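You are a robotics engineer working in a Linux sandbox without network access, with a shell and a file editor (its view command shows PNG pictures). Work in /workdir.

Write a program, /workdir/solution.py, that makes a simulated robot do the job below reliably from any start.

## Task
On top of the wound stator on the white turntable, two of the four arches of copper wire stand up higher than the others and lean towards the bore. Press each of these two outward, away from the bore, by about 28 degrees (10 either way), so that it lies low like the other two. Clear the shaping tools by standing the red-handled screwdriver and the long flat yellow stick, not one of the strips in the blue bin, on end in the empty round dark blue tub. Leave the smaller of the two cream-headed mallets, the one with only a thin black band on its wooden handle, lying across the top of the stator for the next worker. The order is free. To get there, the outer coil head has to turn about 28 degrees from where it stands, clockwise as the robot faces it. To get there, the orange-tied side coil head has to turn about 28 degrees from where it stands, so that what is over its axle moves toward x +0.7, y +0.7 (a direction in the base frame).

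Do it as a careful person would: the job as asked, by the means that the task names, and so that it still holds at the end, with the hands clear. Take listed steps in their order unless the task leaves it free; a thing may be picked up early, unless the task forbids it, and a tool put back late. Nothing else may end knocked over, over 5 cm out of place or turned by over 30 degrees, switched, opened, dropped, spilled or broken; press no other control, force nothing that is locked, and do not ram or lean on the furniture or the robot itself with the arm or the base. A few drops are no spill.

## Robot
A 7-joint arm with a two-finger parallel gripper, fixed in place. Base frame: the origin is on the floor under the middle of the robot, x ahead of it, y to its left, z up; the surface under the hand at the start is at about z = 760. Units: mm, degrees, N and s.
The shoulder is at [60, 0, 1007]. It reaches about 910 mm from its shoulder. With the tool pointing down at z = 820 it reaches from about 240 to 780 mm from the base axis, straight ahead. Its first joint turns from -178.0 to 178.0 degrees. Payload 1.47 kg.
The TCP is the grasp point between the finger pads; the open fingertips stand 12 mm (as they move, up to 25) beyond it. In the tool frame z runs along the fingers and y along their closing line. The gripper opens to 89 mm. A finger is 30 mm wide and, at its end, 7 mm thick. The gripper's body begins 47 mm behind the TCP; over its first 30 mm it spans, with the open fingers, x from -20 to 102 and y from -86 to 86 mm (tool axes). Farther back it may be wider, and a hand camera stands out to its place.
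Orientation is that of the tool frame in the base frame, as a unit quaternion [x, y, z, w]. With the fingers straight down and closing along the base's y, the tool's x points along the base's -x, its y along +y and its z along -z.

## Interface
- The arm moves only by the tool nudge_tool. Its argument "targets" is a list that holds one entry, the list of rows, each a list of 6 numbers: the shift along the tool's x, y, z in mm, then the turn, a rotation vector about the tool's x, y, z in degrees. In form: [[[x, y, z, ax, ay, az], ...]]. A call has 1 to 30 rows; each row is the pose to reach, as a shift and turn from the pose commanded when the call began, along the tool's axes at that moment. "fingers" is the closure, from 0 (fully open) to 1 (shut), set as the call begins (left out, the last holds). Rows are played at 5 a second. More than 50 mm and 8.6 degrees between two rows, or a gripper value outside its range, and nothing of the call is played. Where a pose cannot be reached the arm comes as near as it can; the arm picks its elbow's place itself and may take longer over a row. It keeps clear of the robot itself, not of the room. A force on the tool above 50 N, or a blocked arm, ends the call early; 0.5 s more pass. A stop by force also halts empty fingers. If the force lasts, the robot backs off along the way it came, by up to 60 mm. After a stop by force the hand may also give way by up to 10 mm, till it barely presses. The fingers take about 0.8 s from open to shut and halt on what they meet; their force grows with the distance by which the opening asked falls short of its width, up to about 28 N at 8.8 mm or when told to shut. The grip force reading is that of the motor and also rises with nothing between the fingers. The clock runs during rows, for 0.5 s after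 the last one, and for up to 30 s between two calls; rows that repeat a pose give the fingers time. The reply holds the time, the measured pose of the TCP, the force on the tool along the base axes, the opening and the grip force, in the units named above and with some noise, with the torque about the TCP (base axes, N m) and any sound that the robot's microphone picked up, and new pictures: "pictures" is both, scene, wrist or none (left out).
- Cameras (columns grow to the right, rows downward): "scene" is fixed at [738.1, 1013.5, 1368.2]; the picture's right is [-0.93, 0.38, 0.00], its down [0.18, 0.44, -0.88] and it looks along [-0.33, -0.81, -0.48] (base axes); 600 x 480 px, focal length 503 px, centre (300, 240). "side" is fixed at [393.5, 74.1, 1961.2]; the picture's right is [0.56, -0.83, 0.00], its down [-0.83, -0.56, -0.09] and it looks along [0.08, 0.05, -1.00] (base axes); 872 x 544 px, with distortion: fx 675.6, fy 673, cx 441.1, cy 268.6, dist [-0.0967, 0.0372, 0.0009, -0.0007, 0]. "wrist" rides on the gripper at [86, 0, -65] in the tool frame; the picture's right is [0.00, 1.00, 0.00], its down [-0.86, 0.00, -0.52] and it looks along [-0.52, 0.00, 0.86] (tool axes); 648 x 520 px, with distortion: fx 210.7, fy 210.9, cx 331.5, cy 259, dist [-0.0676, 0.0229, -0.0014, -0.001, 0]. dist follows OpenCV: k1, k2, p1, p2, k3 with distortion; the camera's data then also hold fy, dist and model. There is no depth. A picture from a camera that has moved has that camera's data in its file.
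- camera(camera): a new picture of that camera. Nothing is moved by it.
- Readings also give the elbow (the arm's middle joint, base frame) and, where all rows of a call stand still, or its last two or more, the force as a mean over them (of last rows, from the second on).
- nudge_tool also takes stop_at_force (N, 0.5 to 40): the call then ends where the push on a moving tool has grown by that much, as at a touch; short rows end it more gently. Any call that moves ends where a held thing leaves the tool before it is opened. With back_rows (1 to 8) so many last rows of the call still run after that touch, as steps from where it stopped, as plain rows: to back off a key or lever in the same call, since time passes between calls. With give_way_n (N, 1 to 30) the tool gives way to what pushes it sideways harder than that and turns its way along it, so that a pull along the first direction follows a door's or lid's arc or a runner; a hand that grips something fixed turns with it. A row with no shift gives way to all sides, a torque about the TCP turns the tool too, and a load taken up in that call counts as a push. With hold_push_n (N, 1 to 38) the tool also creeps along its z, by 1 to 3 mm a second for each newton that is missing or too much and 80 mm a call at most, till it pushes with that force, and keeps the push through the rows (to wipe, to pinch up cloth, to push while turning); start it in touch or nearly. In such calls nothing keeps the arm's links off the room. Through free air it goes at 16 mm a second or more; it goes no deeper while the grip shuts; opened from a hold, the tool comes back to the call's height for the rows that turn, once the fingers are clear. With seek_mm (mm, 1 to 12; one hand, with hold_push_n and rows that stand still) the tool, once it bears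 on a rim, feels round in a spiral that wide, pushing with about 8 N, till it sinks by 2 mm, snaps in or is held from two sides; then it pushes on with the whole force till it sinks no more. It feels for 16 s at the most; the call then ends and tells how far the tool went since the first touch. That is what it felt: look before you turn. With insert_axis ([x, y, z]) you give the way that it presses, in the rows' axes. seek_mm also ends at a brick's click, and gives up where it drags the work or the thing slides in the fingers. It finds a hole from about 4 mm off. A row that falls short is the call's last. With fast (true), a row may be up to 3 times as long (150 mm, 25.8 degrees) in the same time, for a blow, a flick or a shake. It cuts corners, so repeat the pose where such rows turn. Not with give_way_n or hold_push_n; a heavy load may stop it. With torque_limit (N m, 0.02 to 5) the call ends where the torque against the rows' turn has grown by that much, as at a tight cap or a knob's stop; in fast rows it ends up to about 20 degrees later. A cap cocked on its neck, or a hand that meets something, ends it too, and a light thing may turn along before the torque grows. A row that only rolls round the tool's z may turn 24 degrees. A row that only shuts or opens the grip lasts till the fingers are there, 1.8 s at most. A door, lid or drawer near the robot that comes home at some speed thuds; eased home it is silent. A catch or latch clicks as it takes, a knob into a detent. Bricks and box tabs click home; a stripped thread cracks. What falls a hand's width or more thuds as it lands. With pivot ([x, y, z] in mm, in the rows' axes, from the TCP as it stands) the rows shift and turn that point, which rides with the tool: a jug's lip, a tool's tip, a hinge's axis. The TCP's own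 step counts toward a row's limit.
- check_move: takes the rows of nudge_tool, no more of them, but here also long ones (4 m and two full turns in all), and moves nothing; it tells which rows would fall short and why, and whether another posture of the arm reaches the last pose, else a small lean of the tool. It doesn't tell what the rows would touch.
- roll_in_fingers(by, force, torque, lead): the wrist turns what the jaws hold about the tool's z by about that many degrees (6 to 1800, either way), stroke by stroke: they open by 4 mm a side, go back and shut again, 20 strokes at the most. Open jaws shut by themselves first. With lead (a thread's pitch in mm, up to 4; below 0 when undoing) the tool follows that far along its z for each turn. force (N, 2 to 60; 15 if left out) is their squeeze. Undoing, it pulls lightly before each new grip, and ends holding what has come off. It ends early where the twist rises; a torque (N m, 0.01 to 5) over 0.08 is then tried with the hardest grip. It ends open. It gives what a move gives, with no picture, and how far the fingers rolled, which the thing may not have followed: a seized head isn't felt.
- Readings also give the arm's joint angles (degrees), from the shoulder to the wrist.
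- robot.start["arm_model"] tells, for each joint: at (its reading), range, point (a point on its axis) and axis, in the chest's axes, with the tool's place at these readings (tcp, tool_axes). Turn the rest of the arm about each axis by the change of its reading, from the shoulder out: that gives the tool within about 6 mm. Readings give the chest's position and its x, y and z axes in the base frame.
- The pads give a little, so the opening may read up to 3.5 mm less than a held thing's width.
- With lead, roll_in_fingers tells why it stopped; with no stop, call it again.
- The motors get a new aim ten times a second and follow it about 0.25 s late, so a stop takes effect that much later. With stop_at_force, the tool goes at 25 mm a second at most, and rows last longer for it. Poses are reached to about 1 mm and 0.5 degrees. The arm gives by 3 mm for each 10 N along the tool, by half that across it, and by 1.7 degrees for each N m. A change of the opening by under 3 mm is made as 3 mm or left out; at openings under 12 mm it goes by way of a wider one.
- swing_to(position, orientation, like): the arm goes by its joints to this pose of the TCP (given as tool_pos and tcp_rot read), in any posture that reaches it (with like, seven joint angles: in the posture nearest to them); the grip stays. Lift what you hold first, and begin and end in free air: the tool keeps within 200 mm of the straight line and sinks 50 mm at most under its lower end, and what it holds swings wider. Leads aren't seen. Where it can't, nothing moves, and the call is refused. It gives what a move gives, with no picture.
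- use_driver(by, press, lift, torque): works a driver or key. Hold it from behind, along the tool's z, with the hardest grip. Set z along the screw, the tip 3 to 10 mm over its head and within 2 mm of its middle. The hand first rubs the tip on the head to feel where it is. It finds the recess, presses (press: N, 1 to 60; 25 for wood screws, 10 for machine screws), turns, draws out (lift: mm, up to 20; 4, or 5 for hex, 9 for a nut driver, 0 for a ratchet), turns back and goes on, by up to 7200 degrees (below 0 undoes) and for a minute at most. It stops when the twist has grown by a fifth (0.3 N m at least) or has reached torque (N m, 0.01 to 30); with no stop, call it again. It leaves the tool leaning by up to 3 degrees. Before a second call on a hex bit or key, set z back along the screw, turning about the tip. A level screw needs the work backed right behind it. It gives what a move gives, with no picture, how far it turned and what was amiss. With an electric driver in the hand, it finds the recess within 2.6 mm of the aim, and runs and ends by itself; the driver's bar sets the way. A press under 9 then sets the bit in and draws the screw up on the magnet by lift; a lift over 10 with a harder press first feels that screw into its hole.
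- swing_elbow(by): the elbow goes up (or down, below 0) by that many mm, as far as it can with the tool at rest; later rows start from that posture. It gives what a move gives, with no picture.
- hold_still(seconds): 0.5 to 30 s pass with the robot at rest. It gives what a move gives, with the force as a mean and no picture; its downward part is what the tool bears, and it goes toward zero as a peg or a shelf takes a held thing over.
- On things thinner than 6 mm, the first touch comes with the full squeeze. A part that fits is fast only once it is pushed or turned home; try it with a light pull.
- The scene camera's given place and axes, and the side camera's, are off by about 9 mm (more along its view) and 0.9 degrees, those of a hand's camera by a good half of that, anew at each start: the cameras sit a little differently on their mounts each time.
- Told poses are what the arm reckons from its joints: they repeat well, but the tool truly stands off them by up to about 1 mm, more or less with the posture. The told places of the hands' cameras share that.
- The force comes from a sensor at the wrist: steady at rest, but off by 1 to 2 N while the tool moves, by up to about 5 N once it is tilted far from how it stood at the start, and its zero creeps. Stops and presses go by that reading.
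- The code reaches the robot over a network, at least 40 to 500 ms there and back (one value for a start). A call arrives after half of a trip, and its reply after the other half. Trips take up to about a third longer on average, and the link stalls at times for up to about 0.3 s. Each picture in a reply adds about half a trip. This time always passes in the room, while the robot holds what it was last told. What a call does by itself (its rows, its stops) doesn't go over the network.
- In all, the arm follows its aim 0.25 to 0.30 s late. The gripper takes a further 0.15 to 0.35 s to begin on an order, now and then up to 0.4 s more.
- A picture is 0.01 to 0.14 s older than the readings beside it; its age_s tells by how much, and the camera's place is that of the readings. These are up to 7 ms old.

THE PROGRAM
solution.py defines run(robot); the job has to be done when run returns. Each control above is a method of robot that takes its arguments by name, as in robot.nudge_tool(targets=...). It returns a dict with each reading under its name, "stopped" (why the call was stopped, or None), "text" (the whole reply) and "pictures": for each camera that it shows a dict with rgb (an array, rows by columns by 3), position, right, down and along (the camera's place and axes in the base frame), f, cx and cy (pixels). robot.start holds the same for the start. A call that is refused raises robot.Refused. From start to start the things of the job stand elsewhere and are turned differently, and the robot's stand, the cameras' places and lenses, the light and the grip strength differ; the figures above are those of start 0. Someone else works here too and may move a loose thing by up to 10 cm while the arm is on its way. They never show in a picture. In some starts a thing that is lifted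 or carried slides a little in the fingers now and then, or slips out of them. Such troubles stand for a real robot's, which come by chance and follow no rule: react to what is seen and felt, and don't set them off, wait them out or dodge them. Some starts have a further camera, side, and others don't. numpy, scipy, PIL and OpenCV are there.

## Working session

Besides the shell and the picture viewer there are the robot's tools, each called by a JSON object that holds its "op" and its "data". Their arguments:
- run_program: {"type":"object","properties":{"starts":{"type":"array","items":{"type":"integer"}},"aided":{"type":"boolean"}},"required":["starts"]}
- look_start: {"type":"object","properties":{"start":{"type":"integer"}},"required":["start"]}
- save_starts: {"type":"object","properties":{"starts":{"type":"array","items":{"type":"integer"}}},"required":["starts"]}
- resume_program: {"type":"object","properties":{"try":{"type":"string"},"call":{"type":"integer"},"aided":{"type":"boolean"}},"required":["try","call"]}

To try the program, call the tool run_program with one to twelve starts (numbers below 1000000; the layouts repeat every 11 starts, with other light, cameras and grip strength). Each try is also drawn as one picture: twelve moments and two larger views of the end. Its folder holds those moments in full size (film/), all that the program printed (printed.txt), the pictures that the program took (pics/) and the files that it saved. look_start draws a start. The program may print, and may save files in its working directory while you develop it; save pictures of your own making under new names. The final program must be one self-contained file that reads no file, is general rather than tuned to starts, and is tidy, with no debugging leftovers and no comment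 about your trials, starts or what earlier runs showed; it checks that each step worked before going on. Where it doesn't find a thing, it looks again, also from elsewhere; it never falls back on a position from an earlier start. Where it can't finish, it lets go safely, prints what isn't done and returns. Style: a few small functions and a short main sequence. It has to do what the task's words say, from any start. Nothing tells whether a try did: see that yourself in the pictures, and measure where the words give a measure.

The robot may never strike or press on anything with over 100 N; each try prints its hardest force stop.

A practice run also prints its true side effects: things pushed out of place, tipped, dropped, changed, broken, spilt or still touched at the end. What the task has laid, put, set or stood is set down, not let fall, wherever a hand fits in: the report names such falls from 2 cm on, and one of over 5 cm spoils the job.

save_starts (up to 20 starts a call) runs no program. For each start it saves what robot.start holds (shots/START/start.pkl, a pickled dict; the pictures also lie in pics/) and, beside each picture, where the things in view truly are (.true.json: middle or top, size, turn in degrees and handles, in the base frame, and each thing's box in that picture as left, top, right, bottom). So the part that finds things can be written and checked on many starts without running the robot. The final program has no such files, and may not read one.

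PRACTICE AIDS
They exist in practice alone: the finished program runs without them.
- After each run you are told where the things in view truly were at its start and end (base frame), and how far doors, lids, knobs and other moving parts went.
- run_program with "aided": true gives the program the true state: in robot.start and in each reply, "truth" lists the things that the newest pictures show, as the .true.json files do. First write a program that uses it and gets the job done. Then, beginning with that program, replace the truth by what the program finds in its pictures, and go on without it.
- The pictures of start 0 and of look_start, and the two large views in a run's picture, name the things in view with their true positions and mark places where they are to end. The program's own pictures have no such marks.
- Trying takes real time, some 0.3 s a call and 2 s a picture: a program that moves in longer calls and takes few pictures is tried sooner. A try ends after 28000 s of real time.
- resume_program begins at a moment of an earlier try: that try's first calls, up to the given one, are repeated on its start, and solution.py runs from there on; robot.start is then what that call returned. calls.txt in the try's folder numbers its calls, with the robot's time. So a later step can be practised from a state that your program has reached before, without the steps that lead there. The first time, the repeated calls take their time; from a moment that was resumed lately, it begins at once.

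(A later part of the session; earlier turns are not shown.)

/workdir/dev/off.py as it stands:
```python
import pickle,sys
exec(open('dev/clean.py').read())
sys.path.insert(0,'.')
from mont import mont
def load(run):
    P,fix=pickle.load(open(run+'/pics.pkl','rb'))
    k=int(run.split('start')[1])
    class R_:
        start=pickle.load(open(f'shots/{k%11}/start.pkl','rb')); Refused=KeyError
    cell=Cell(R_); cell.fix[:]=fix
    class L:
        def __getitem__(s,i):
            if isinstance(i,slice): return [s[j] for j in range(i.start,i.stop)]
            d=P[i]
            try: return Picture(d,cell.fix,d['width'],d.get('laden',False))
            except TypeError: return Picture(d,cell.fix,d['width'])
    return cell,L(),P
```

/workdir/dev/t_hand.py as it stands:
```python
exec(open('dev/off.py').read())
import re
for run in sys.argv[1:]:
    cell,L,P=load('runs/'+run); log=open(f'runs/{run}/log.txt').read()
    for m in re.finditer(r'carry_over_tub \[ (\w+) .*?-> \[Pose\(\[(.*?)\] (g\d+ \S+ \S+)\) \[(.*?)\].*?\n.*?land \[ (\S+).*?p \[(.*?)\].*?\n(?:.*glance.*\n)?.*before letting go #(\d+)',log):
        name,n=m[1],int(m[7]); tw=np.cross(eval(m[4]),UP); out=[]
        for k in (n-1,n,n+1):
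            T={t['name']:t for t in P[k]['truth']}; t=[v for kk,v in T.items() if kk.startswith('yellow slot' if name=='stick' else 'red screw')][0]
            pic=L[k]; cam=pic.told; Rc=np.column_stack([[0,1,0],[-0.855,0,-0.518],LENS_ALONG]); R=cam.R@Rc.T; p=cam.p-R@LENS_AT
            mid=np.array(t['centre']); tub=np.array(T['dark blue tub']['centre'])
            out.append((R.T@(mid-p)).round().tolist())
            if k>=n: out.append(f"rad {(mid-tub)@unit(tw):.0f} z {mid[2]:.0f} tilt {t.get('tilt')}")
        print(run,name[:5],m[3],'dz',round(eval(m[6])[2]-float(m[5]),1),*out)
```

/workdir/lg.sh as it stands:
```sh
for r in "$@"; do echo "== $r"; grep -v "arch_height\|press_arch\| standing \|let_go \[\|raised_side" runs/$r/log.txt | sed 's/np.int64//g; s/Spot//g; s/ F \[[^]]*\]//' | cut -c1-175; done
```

```bash
cd /workdir; python dev/t_hand.py $(cd runs; ls -d 031_*) 2>&1 | sed 's/^031_start//; s/\.0\b//g'; grep "FAULT\|!!" runs/031_*/log.txt | grep -v "!! stand_tool" | cut -c10-170 | head; for s in 45 52 50; do grep "spot_in.*stick\|plan_standing \[ stick\|letting go" runs/031_start$s/log.txt | sed 's/np.float64//; s/\.0\b//g' | cut -c1-130; done
```

```text
45 screw g84 az30 camz-1 dz 1 [33, -0, 25] [31, 0, 25] rad 0 z 842 tilt 89 [33, 1, 23] rad 3 z 841 tilt 90
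45 stick g74 az15 camz-1 dz -0.1 [38, 0, 35] [37, 0, 35] rad 42 z 836 tilt 98 [49, -25, 78] rad 2 z 819 tilt 127
47 screw g84 az15 camz-1 dz 0.9 [33, -1, 25] [32, 1, 25] rad -1 z 842 tilt 89 [33, -0, 24] rad 1 z 841 tilt 90
50 screw g95 az-75 camz1 dz 0.2 [-34, 0, 18] [-34, -0, 19] rad -3 z 842 tilt 92 [-35, 0, 21] rad -5 z 841 tilt 90
50 stick g85 az-75 camz1 dz -4.2 [-40, -0, 27] [-36, -1, 30] rad 38 z 836 tilt 104 [-42, -1, 31] rad 37 z 830 tilt 115
52 screw g95 az-60 camz1 dz -0.3 [-33, 1, 17] [-33, 1, 18] rad -1 z 842 tilt 90 [-34, 0, 18] rad -1 z 841 tilt 90
52 stick g77 az-30 camz-1 dz -1.6 [35, 1, 30] [35, -1, 30] rad 43 z 836 tilt 98 [49, 18, 76] rad -1 z 819 tilt 106
start47/log.txt:162.6 !! land [ 785.0 4] Trouble('something is in the way') | p [592.8, 66.7, 803.9] F [-0.4, 0.3, 0.7] w 38.1 
start47/log.txt:162.6 !! pick_up [ screwdriver Grasp(0 1 0 [7, 27, 0, 113, 0, 40, 126])] Trouble('something is in the way') | p [592.8, 66.7, 803.9] F [-0.4, 0.3
start47/log.txt:162.6 !! turn_round [ screwdriver] Trouble('something is in the way') | p [592.8, 66.7, 803.9] F [-0.4, 0.3, 0.7] w 38.1 
start47/log.txt:201.5 !! pick_up [ screwdriver Grasp(68 1 -10 [-2, 19, 0, 126, 17, 31, 103])] Trouble('the red screwdriver has been moved') | p [558.3, 4.4, 847.
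start47/log.txt:310.6 !! turn_round [ stick] Trouble('the hand has no room to take the yellow stick') | p [670.3, -13.3, 1059.9] F [0.6, -0.2, -0.5] w 88.5 
start47/log.txt:335.7 !! turn_round [ stick] Trouble('the hand has no room to take the yellow stick') | p [670.4, -12.6, 1059.6] F [0.4, -0.1, -0.6] w 88.5 
start47/log.txt:358.3 !! turn_round [ stick] Trouble('the hand has no room to take the yellow stick') | p [670.3, -12.6, 1059.7] F [0.4, 0.0, -0.8] w 88.5 
start47/log.txt:383.5 !! turn_round [ stick] Trouble('the hand has no room to take the yellow stick') | p [670.2, -11.9, 1060.2] F [0.4, -0.1, -0.6] w 88.5 
start47/log.txt:410.1 !! turn_round [ stick] Trouble('the hand has no room to take the yellow stick') | p [670.7, -12.8, 1060.2] F [0.3, -0.1, -0.7] w 88.5 
start47/log.txt:436.4 !! turn_round [ stick] Trouble('the hand has no room to take the yellow stick') | p [670.3, -12.3, 1059.9] F [0.4, -0.3, -0.9] w 88.5 
193.7   before letting go #20 [52.3, 11.1, 0.8, 148.3, -153.8, 62.2, -8.8] room 17
198.8   after letting go #21
238.7 spot_in [[#28 #29 #30] stick [485.5, 537.5, 767] 130] -> Spot([485.4, 537, 771.1] yaw 95 sl 4.9 s 0.94) 
238.7 plan_standing [ stick] -> [foot72.5 Grasp(-40 1 20 [46, 40, 0, 95, 27, 35, -71])] 
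286.2   before letting go #33 [62.1, 13.7, 8.6, 149.9, -122.4, 77, -15.3] room 17
291.2   after letting go #34
365.2   before letting go #46 [21, -5.7, 1.1, 119.1, -2.7, 67.6, 104.4] room -8
370.3   after letting go #47
231.3   before letting go #20 [29.1, 29.2, 0.9, 132.7, -91, 92.6, 161.6] room 14
237.6   after letting go #21
285.3 spot_in [[#28 #29 #30] stick [725.5, 41.5, 767] 130] -> Spot([723.5, 39, 771.6] yaw 50 sl 4.9 s 0.95) 
285.3 plan_standing [ stick] -> [foot72.5 Grasp(-40 -1 10 [-1, 40, 0, 92, 12, 42, 120])] 
324.4   before letting go #32 [-6.7, 34.2, -1.5, 101.9, 13, 37.7, 124.2] room 8
330.8   after letting go #33
339.4   after letting go #34
369.4 spot_in [[#38 #39 #40] stick [723.3, 38.6, 770.4] 130] -> Spot([696.7, -38.9, 777] yaw 38 sl 7.6 s 0.93) 
369.4 plan_standing [ stick] -> [foot72.5 Grasp(-40 1 20 [-9, 32, 0, 108, 31, 29, -73])] 
420.9   before letting go #43 [20.8, 9.9, 9.3, 162, -119.7, 84.7, -7.9] room 8
427   after letting go #44
518   before letting go #56 [-34, -5.5, 5.5, 119, -2.8, 66.9, 97.7] room -8
524.4   after letting go #57
247.1   before letting go #20 [4.6, 25.5, 0.9, 138.9, -99.5, 89.7, 164.3] room 15
253   after letting go #21
299.4 spot_in [[#28 #29 #30] stick [653.5, -174.5, 767] 130] -> Spot([652.6, -174.8, 768.3] yaw 50 sl 5.4 s 0.95) 
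299.4 plan_standing [ stick] -> [foot72.5 Grasp(-40 -1 10 [-23, 36, 0, 98, 14, 43, 97])] 
355.5   before letting go #33 [13.3, 28.6, 2, 138.5, -91.2, 95.6, 166.9] room 26
361   after letting go #34
450.1   before letting go #46 [-51.9, 11.1, -1.1, 99.6, -2.9, 68.6, 80.4] room -8
455.8   after letting go #47
```

```bash
cd /workdir; ls; ls dev; cat dev/build.sh; cat dev/p4_job.py
```

```text
all.txt
dev
lg.sh
mont.py
pics
pm.py
runs
shots
solution.py
start0
sub.py
v
base.py
build.sh
cal0.py
clean.py
e1.py
e10.py
e2.py
e3.py
e4.py
e5.py
e6.py
e7.py
e7h.py
e8.py
e9.py
f1.py
hand.py
off.py
p0_head.py
p1_arm.py
p1_arm2.py
p2_eye.py
p3_room.py
p4_job.py
p4_job_v24.txt
p9_log.py
shots.py
st0.py
t_2.py
t_38.py
t_arch.py
t_col.py
t_eye.py
t_hand.py
t_ik.py
t_m.py
t_plan.py
t_ref.py
t_sg.py
t_shape.py
t_st.py
t_sw.py
t_tub.py
t_v.py
x1.py
x2.py
x3.py
cd /workdir
cat dev/p0_head.py dev/p1_arm2.py dev/p2_eye.py dev/p3_room.py dev/p4_job.py > dev/clean.py
if [ "$1" = clean ]; then cp dev/clean.py solution.py; else cat dev/clean.py dev/p9_log.py $2 > solution.py; fi
python -c "import ast;ast.parse(open('solution.py').read())" && wc -l solution.py
# ---------------------------------------------------------------- pressing the coil heads

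def find_stator(cell):
    pictures = locate(cell, STATOR)
    centre = cell.seen[STATOR].p
    cell.mark(STATOR, [[*level(centre, HIGH_CREST), 83], [*level(centre, BENCH + 24), 102]])
    return pictures


def touch_arch(cell, angle, radius, across):
    """Lowers the shut fingers onto an arch, their long side along the bearing `across`."""
    point = level(cell.seen[STATOR].p + radius * heading(angle), HIGH_CREST + FINGERTIP + 14)
    travel(cell, Pose(point, tilted(heading(across) * (np.sign(heading(across) @ point) or 1), 0)))
    cell.arm.touch(LOW_CREST + FINGERTIP - 14)


def leave_arch(arm, angle):
    arm.slide(UP * 15 - 6 * heading(angle))
    arm.slide(UP * (HIGH_CREST + FINGERTIP + 25 - arm.p[2]))


def arch_height(cell, angle, across):
    """The height of an arch where it lies when it is low."""
    touch_arch(cell, angle, 58, across)
    height = cell.arm.p[2] - FINGERTIP
    leave_arch(cell.arm, angle)
    if height < LOW_CREST - 12:
        raise Trouble("no coil head is felt")
    return height


def press_arch(cell, angle, radius, height):
    """Presses an arch down and outward, along the arc that it turns on, to a height."""
    touch_arch(cell, angle, radius, angle)
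    for _ in range(12):
        if cell.arm.p[2] < height + FINGERTIP or cell.arm.slide(3 * (0.7 * heading(angle) - UP)):
            break
    leave_arch(cell.arm, angle)


def press_coil_heads(cell):
    """Presses the outer arch, and then the side arch that it overlaps, to the height of the low ones."""
    above = find_stator(cell)
    if cell.high_side is None:
        pictures = stator_views(cell, cell.seen[STATOR].p)
        calibrate(cell.album + above + pictures)
        cell.seen[STATOR] = spot_in(pictures, STATOR, cell.seen[STATOR].p, 40)
        cell.high_side = raised_side(cell.scan(pictures), cell.seen[STATOR].p)
        cell.album += above
    outer, side = cell.high_side - 51, cell.high_side + 39
    cell.arm.grip(0)
    low = arch_height(cell, outer + 180, outer)
    arches = [(outer, 50, low), (side, 44, low - 2.7)]
    for _ in range(2):
        for arch in arches:
            press_arch(cell, *arch)
        arches = [(angle, 50, low - 0.5) for angle, _, _ in arches if arch_height(cell, angle, side) > low + 5]
    if arches:
        raise Trouble("a coil head still stands high")


# ---------------------------------------------------------------- taking and letting go

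Grasp = namedtuple("Grasp", "pose joints width keys")
TAKING_PLAY, LEAVING_PLAY = 14, 22


def find_lying(cell, shape):
    """Finds a thing on the bench, and the clutter round it."""
    cell.scan(locate(cell, shape))
    spot = cell.seen[shape]
    cell.forget(string(*(spot.p + np.outer(shape.ends, spot.axis)), shape.girth + 3))


def grasps(cell, shape, along, width, tilts):
    """Scored ways to take a lying thing at a place along its axis, with the fingertips down on the bench."""
    spot, arm = cell.seen[shape], cell.arm
    point, toward = spot.p + along * spot.axis, unit(spot.axis * FLAT)
    for side, tilt in itertools.product((1, -1), tilts):
        R = tilted(side * toward, side * tilt)
        z = BENCH + (FINGERTIP + 1) * -R[2, 2] + 15 * abs(R[2, 0])
        pose = Pose(point + R[:, 2] * (z - point[2]) / R[2, 2], R)
        joints = arm.posture(pose)
        if joints is None or arm.margin(arm.solve(raised(pose, 60), joints)) < 5:
            continue
        room, keys = cell.room_at(joints, width + TAKING_PLAY), [(shape.name, along), (shape.name, side, tilt)]
        if room > -3:
            score = min(room, 12) + min(arm.margin(joints), 20) / 4 - 15 * abs(R[:, 2] @ spot.axis)
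            yield score - 3 * sum(map(cell.tried.count, keys)), Grasp(pose, joints, width, keys)


def best_grasp(cell, shape, along, width, tilts):
    options = list(grasps(cell, shape, along, width, tilts))
    if not options:
        raise Trouble(f"the hand has no room to take the {shape.name}")
    return max(options, key=lambda option: option[0])[1]


def in_hand(cell, shape, pose, along):
    """A place along the axis of a thing whose lower end is on the bench, in the axes of a grasp that has centred it."""
    spot = cell.seen[shape]
    middle = level(spot.p, BENCH + 2 - min(spot.axis[2] * end for end in shape.ends))
    return pose.R.T @ (middle + along * spot.axis - pose.p) * [1, 0, 1]


def check_grip(cell, grasp):
    if abs(cell.arm.width - grasp.width) > 4.5:
        raise Trouble("the thing is not in the fingers")


def pick_up(cell, shape, grasp):
    """Takes a thing, and returns the pose at which the fingers shut."""
    arm = cell.arm
    cell.tried += grasp.keys
    arm.grip(grasp.width + TAKING_PLAY)
    hover = raised(grasp.pose, 60)
    travel(cell, hover, arm.solve(hover, grasp.joints))
    picture = cell.snap()
    if not still_there(cell, shape, picture, (14, 4.5)):
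        raise Trouble(f"the {shape.name} has been moved")
    cell.seen[shape] = fit(cell.closeups + [picture], shape, cell.seen[shape])
    arm.land(grasp.pose.p[2], 4)
    arm.slide(UP * 0.8)
    arm.grip(0)
    check_grip(cell, grasp)
    cell.taken_from = Pose(arm.p, arm.R)
    cell.load = string(*(in_hand(cell, shape, cell.taken_from, end) for end in shape.ends), shape.girth)
    arm.slide(UP * 10, step=4)
    arm.slide(UP * 55)
    check_grip(cell, grasp)
    return cell.taken_from


def let_go(cell):
    """Opens the fingers a little, so that the thing settles between them, and then wide."""
    for by in (4, LEAVING_PLAY - 4):
        cell.arm.grip(cell.arm.width + by)
    cell.load, cell.taken_from = np.zeros((0, 4)), None


def put_down(cell, pose):
    """Sets what the hand holds down at a pose, or below the hand if that cannot be reached, and lifts the hand."""
    arm = cell.arm
    if pose is not None and arm.width > 3:
        with contextlib.suppress(Trouble):
            arm.slide(UP * np.clip(1000 - arm.p[2], 0, 110))
            travel(cell, raised(pose, 40))
        for _ in range(4):
            if arm.touch(max(arm.p[2] - 100, BENCH + 10), step=4.0):
                break
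    let_go(cell)
    arm.slide(UP * np.clip(1050 - arm.p[2], 0, 110))


# ---------------------------------------------------------------- standing the tools in the tub

# A stance: where along its axis a tool is taken, how wide it is there, where its foot is, how far from the tub's
# middle the foot is set, how it is then leant toward the rim, and the turns about its own axis in which it may stand.
# The screwdriver stands on its handle in the middle, where it keeps the stick's foot from sliding across the tub;
# its lean only makes up for the handle's sag in the fingers.
Stance = namedtuple("Stance", "along width foot offset lean spins")
STANCES = {
    SCREWDRIVER: [Stance(along, 6, -43, 0, -3, (0,)) for along in (68, 82)],
    STICK: [Stance(along, 18, -72.5 * np.sign(along), 32.5, 10, (0, 180)) for along in (-40, -33, 38, -48)],
}
PIVOT_HEIGHT = 25


def pivot_in_hand(cell, shape, stance, held):
    """The place just above a tool's foot about which it is leant, so that the foot swings free of the tub."""
    return in_hand(cell, shape, held, stance.foot - PIVOT_HEIGHT * np.sign(stance.foot))


def standing(pictures, tub, shape):
    """Columns along a tool that stands in the tub, or None. Every way for it to stand is tried on the pictures."""
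    disc = grid(np.zeros(3), 48, 4).reshape(-1, 3)
    feet = disc[(spread(disc) < 42) & (disc % 8 == 0).all(1)] + level(tub, TUB_FLOOR)
    axes = disc[spread(disc) < TUB_MOUTH] + level(tub, TUB_RIM) - feet[:, None]
    axes /= np.linalg.norm(axes, axis=2, keepdims=True)
    best, colour = (0.3, None), shape.parts[0][0]
    for foot in {stance.foot for stance in STANCES[shape]}:
        like, clear = np.mean([picture.shows(colour, feet[:, None] + abs(along - foot) * axes)
                               for picture in pictures for along in np.linspace(*shape.coloured, 8)], 0)
        scores = like / np.maximum(clear, 0.5)
        if scores.max() > best[0]:
            i, j = np.nonzero(scores > 0.88 * scores.max())
            start = feet[i].mean(0)
            best = scores.max(), string(start, start + np.ptp(shape.ends) * unit(axes[i, j].mean(0)), shape.girth)
    return best[1]


def tools_in_tub(cell):
    """Finds the tub, and tells which tools stand in it."""
    pictures = locate(cell, TUB)
    tub = cell.seen[TUB].p
    cell.mark(TUB, [[*tub, TUB_RADIUS]])
    for shape in STANCES:
        cell.known.pop(shape, None)
        columns = standing(pictures, tub, shape)
        if columns is not None:
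            cell.mark(shape, columns)
    cell.scan(pictures)
    return [shape for shape in STANCES if shape in cell.known]


def upright_pose(cell, shape, stance, held, least_room):
    """The best pose, posture above it and tilting axis for standing a tool taken in the pose `held`, or None."""
    arm, tub = cell.arm, cell.seen[TUB].p
    pivot = pivot_in_hand(cell, shape, stance, held)
    axis = unit(in_hand(cell, shape, held, stance.along) - pivot)
    across = np.array([0, np.sign(axis[0]), 0])
    erect = np.array([np.cross(across, axis), across, axis])
    others = np.vstack([np.zeros((0, 4))] + [cell.known[other] for other in STANCES if other in cell.known])
    opening, options = stance.width + LEAVING_PLAY, []
    hand, body = hand_balls(opening), string(pivot, pivot + 115 * axis, shape.girth)
    for angle, spin in itertools.product(range(0, 360, 15), stance.spins):
        place, hinge = level(tub + stance.offset * heading(angle), TUB_FLOOR + PIVOT_HEIGHT), heading(angle + 90)
        pose, leant = (Pose(place - R @ pivot, R) for R in (
            turn(hinge, lean) @ turn(UP, angle + spin) @ erect for lean in (0, stance.lean)))
        room = min(cell.room(np.vstack([placed(hand, pose), placed(hand, leant)])), gap(placed(body, pose), others))
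        if room > least_room and spread(pose.p - 250 * pose.R[:, 2]) < 620:
            options.append((min(room, 10) + 3 * pose.R[:, 2] @ unit(tub * FLAT), pose, leant, hinge))
    for _, pose, leant, hinge in sorted(options, key=lambda option: -option[0]):
        joints = arm.posture(leant)
        path = [joints] if joints is None else [joints, arm.solve(pose, joints), arm.solve(raised(pose, 110), joints)]
        if min(map(arm.margin, path)) > 10 + least_room and np.abs(path[2] - path[1]).max() < 35:
            if len(cell.load) or min(cell.room_at(low, opening) for low in path[:2]) > least_room:
                return pose, path[2], hinge
    return None


def plan_standing(cell, shape):
    """The best stance and grasp from which a tool can be stood in the tub, or None."""
    tilts = np.array([0, 10, 20, 30])
    options = [(score - 5 * rank, stance, grasp) for rank, stance in enumerate(STANCES[shape])
               for score, grasp in grasps(cell, shape, stance.along, stance.width, np.sign(stance.foot) * tilts)]
    for room, (_, stance, grasp) in itertools.product((7, 2), sorted(options, key=lambda option: -option[0])):
        if upright_pose(cell, shape, stance, grasp.pose, room):
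            return stance, grasp
    return None


def turn_round(cell, shape):
    """Lays a tool down again, turned about its middle so that the hand has room to take it by its end."""
    spot, grasp = cell.seen[shape], best_grasp(cell, shape, 0, 2 * shape.girth + 2, (0,))
    for R in sorted((turn(UP, angle) for angle in range(45, 360, 45)), key=lambda R: -(spot.p * FLAT) @ R @ spot.axis):
        cell.seen[shape] = spot._replace(axis=R @ spot.axis)
        joints = cell.arm.posture(Pose(grasp.pose.p, R @ grasp.pose.R))
        free = cell.room(string(*(spot.p + UP * 12 + np.outer(shape.ends, R @ spot.axis)), shape.girth)) > 0
        free = free and joints is not None and cell.room_at(joints, grasp.width + LEAVING_PLAY) > 0
        fits = free and plan_standing(cell, shape)
        cell.seen[shape] = spot
        if fits:
            held = pick_up(cell, shape, grasp)
            return put_down(cell, Pose(held.p, R @ held.R))


def carry_over_tub(cell, shape, stance, held):
    """Looks at the tub once more and brings the tool upright over it; returns its pose and the axis to lean about."""
    tub = cell.seen[TUB].p
    aside = heading(bearing(tub) + 90)
    aside *= np.sign(aside @ (tub - cell.seen[STATOR].p))
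    if not still_there(cell, TUB, view(cell, tub + 90 * aside, 260), 6):
        tools_in_tub(cell)
    plan = upright_pose(cell, shape, stance, held, -2)
    if plan is None:
        raise Trouble("the tub cannot be reached")
    pose, joints, hinge = plan
    travel(cell, raised(pose, 110), joints)
    return pose, hinge


def stand_tool(cell, shape):
    arm = cell.arm
    if shape in tools_in_tub(cell):
        return
    find_lying(cell, shape)
    plan = plan_standing(cell, shape)
    if plan is None:
        turn_round(cell, shape)
        raise Trouble(f"the hand has no room to take the {shape.name} to the tub")
    stance, grasp = plan
    held = pick_up(cell, shape, grasp)
    pose, hinge = carry_over_tub(cell, shape, stance, held)
    check_grip(cell, grasp)
    arm.land(pose.p[2], 12)
    arm.slide(np.zeros(3), twist=stance.lean * hinge, pivot=pivot_in_hand(cell, shape, stance, held).tolist())
    let_go(cell)
    arm.slide(turn(hinge, stance.lean) @ UP * 75 - 15 * arm.R[:, 2])
    if shape not in tools_in_tub(cell):
        raise Trouble(f"the {shape.name} does not stand in the tub")


# ---------------------------------------------------------------- laying the mallet

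BALANCE, MALLET_SLOPE, HANDLE_DEPTH = -35, 3, 10


def mallet_on_stator(cell):
    pictures = find_stator(cell)
    centre = cell.seen[STATOR].p
    spot = spot_in(pictures, MALLET._replace(height=LOW_CREST + HANDLE_DEPTH), centre, 60)
    balanced = spread(spot.p + BALANCE * spot.axis - centre) < 35
    return spot.score > 0.8 * MALLET.least and balanced and abs(spot.p[2] - LOW_CREST) < 35


def lying_pose(cell, held):
    """The pose that lays the mallet level across the stator, in the dips between its arches."""
    arm, spot = cell.arm, cell.seen[MALLET]
    rest = in_hand(cell, MALLET, held, BALANCE + 10)
    levelled = turn(unit(np.cross(spot.axis, UP)), MALLET_SLOPE) @ held.R
    options = []
    for angle in (cell.high_side or 0) - 6 + np.arange(0, 360, 90):
        R = turn(UP, angle - bearing(spot.axis)) @ levelled
        pose = Pose(level(cell.seen[STATOR].p, LOW_CREST + HANDLE_DEPTH) - R @ rest, R)
        joints = arm.posture(pose)
        if arm.margin(joints) > 12:
            options.append((np.abs(joints - arm.joints).max(), pose))
    if not options:
        raise Trouble("the stator cannot be reached")
    return min(options, key=lambda option: option[0])[1]


def lay_mallet(cell):
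    arm = cell.arm
    if mallet_on_stator(cell):
        return
    find_lying(cell, MALLET)
    grasp = best_grasp(cell, MALLET, BALANCE, 25, (0, 12, -12))
    held = pick_up(cell, MALLET, grasp)
    for _ in range(3):
        pose = lying_pose(cell, held)
        travel(cell, raised(pose, 70))
        if still_there(cell, STATOR, cell.snap(), 14):
            break
        find_stator(cell)
    else:
        raise Trouble("the stator does not stay put")
    check_grip(cell, grasp)
    arm.land(pose.p[2], 18)
    let_go(cell)
    arm.slide(UP * 70)
    if not mallet_on_stator(cell):
        raise Trouble("the mallet does not lie on the stator")


# ---------------------------------------------------------------- the job

def look_round(cell):
    cell.album += survey(cell, (-35, 0, 35), 560)
    calibrate(cell.album)


def persist(cell, step, *things):
    """Tries a step a few times, putting back what the hand holds in between; returns why it never worked."""
    for _ in range(8):
        try:
            return step(cell, *things)
        except Exception as trouble:
            reason = str(trouble) or "an unknown fault"
        with contextlib.suppress(cell.arm.robot.Refused):
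            put_down(cell, cell.taken_from)
        cell.clutter = cell.clutter[:0]
    return reason


def run(robot):
    cell = Cell(robot)
    steps = [("looking over the bench", look_round), ("pressing the coil heads down", press_coil_heads),
             ("standing the screwdriver in the tub", stand_tool, SCREWDRIVER),
             ("standing the stick in the tub", stand_tool, STICK), ("laying the mallet on the stator", lay_mallet)]
    for name, *step in steps:
        reason = persist(cell, *step)
        if reason:
            print(f"Not done: {name} ({reason}).")
```

```bash
cd /workdir; cat dev/p0_head.py dev/p1_arm2.py
```

```text
"""Press the stator's two raised coil heads down, stand the shaping tools in the tub, lay the mallet on top.

Everything is found with the wrist camera. Lengths are in mm and angles in degrees, in the robot's base frame.
"""
import contextlib
import itertools
from collections import namedtuple

import cv2
import numpy as np
from scipy.optimize import least_squares, minimize
from scipy.spatial import KDTree
from scipy.spatial.transform import Rotation

UP = np.array([0.0, 0.0, 1.0])
FLAT = np.array([1.0, 1.0, 0.0])

OPENING = 89.0
FINGERTIP = 24.0
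LENS_AT = np.array([86.0, 0.0, -65.0])
LENS_ALONG = np.array([-0.518, 0.0, 0.855])

BENCH = 760.0
TUB_FLOOR, TUB_RIM = BENCH + 4, BENCH + 85
TUB_RADIUS, TUB_MOUTH, TUB_TAPER = 49.5, 47.0, 6.5
COILS, LOW_CREST, HIGH_CREST = BENCH + 208, BENCH + 216, BENCH + 233

Pose = namedtuple("Pose", "p R")


class Trouble(Exception):
    """A step did not go as it should."""


# ---------------------------------------------------------------- geometry

def unit(v):
    return np.asarray(v, float) / np.linalg.norm(v)


def heading(angle):
    angle = np.radians(angle)
    return np.stack([np.cos(angle), np.sin(angle), np.zeros_like(angle)], -1)


def bearing(v):
    return np.degrees(np.arctan2(v[..., 1], v[..., 0]))


def spread(v):
    """The horizontal length of vectors."""
    return np.hypot(v[..., 0], v[..., 1])


def wrap(angle):
    return (angle + 180) % 360 - 180


def turn(axis, angle):
    return Rotation.from_rotvec(np.asarray(axis) * angle, degrees=True).as_matrix()


def level(point, z):
    return np.array([point[0], point[1], z])


def raised(pose, by):
    return Pose(pose.p + UP * by, pose.R)


def tilted(toward, tilt):
    """Tool axes with the camera on the side `toward` and the fingers swung that way from straight down."""
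    down = np.column_stack([toward, np.cross(-UP, toward), -UP])
    return turn(down[:, 1], tilt) @ down


def grid(centre, half, step):
    """A level square of points round a centre."""
    x, y = np.meshgrid(*[np.arange(-half, half + step / 2, step)] * 2)
    return centre + np.dstack([x, y, np.zeros_like(x)])


# ---------------------------------------------------------------- the arm

class Arm:
    """Moves in base coordinates, and keeps the newest readings."""

    def __init__(self, robot):
        self.robot = robot
        self.model = {key: np.array(value, float) for key, value in robot.start["arm_model"].items()}
        self.chest = np.array(robot.start["chest position"], float)
        self.read(robot.start)

    def read(self, reply):
        self.reply = reply
        self.p = np.array(reply["tool_pos"], float)
        self.R = Rotation.from_quat(reply["tcp_rot"]).as_matrix()
        self.joints = np.array(reply["joint angles"], float)
        self.width = reply["gripper_width"]
        return bool(reply["stopped"])

    def play(self, shifts, turns=0, **options):
        """Plays shifts and turns from the commanded pose; True if the call was stopped early."""
        rows = np.hstack([shifts @ self.R, (turns + np.zeros_like(shifts)) @ self.R])
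        return self.read(self.robot.nudge_tool(targets=[rows.tolist()], **options))

    def slide(self, shift, step=15.0, twist=(0, 0, 0), **options):
        """Goes straight, by about `step` a row, and settles; True if stopped on the way."""
        count = int(np.clip(np.ceil(max(np.linalg.norm(shift) / step, np.linalg.norm(twist) / 6)), 1, 29))
        shares = np.minimum(np.arange(1, count + 2) / count, 1)
        return self.play(np.outer(shares, shift), np.outer(shares, twist), **options)

    def glide(self, pose):
        """Goes straight to a pose."""
        if self.slide(pose.p - self.p, 25, Rotation.from_matrix(pose.R @ self.R.T).as_rotvec(degrees=True)):
            raise Trouble("the arm was stopped on its way")
        if np.linalg.norm(pose.p - self.p) > 15:
            raise Trouble("the arm falls short of a place")

    def touch(self, lowest, expected=np.inf, step=2.0):
        """Lowers the tool till it meets something; True if it does. An unexpected touch is felt for again."""
        for _ in range(3):
            if not self.slide(UP * (lowest - self.p[2]), step, stop_at_force=3.0):
                return False
            if abs(self.p[2] - expected) < 2.5:
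                break
            expected = self.p[2]
        return True

    def land(self, z, slack):
        """Lowers the tool onto a support that is due at height z."""
        if self.touch(z + slack + 3, step=5.0):
            raise Trouble("something is in the way")
        if not self.touch(z - slack - 3, z, step=1.5):
            raise Trouble("no support is felt")

    def grip(self, width):
        self.play(np.zeros((5, 3)), fingers=float(np.clip(1 - width / OPENING, 0, 1)))

    def swing(self, pose, joints):
        """Goes to a pose by the joints; where that is refused, the arm finds its own posture on a straight line."""
        try:
            reply = self.robot.swing_to(position=pose.p.tolist(), like=joints.tolist(),
                                        orientation=Rotation.from_matrix(pose.R).as_quat().tolist())
        except self.robot.Refused:
            return self.glide(pose)
        if self.read(reply):
            raise Trouble("the arm was stopped on its way")

    def chain(self, joints):
        """The tool's pose, and a point and the axis of each joint, at these joint angles."""
        model, R, t = self.model, np.eye(3), self.chest
        turns = Rotation.from_rotvec(model["axis"] * (joints - model["at"])[:, None], degrees=True).as_matrix()
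        points, axes = [], []
        for point, axis, step in zip(model["point"], model["axis"], turns):
            points.append(R @ point + t)
            axes.append(R @ axis)
            R, t = R @ step, R @ (point - step @ point) + t
        return Pose(R @ model["tcp"] + t, R @ model["tool_axes"].T), np.array(points), np.array(axes)

    def solve(self, pose, seed):
        """Joint angles near `seed` for a pose, or None. With no orientation asked, the wrist stays as it is."""
        joints, free = np.array(seed, float), [0, 1, 3] if pose.R is None else [0, 1, 3, 4, 5, 6]
        for _ in range(40):
            now, points, axes = self.chain(joints)
            twist = [] if pose.R is None else Rotation.from_matrix(pose.R @ now.R.T).as_rotvec()
            error = np.r_[(pose.p - now.p) / 300, twist]
            if np.linalg.norm(error) < 2e-3:
                return wrap(joints)
            J = np.hstack([np.cross(axes, now.p - points) / 300, axes]).T[:len(free), free]
            change = np.degrees(J.T @ np.linalg.solve(J @ J.T + 1e-3 * np.eye(len(free)), error))
            joints[free] += change * min(1, 25 / np.abs(change).max())
        return None

    def margin(self, joints):
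        """How far the nearest joint is from its limit, or the elbow from folded or stretched."""
        if joints is None:
            return -np.inf
        low, high = self.model["range"].T
        return min((joints - low).min(), (high - joints).min(), 172 - joints[3], joints[3] - 20, joints[1] + 62)

    def posture(self, pose):
        """The most comfortable joint angles for a pose, with the elbow on top, or None."""
        base = bearing(pose.p - 250 * pose.R[:, 2])
        roll = wrap(base - bearing(pose.R[:, 0] + pose.R[:, 2] * pose.R[2, 0]))
        wrists = (0, 60), (70, 60), (-70, 60), (0, -40)
        found = [self.solve(pose, [base, 0, 0, 100, side, bend, wrap(roll - side / 2)]) for side, bend in wrists]
        return max((joints for joints in found if self.margin(joints) > 5), default=None,
                   key=lambda joints: min(self.margin(joints), 30) - abs(joints[4]) / 10)
```

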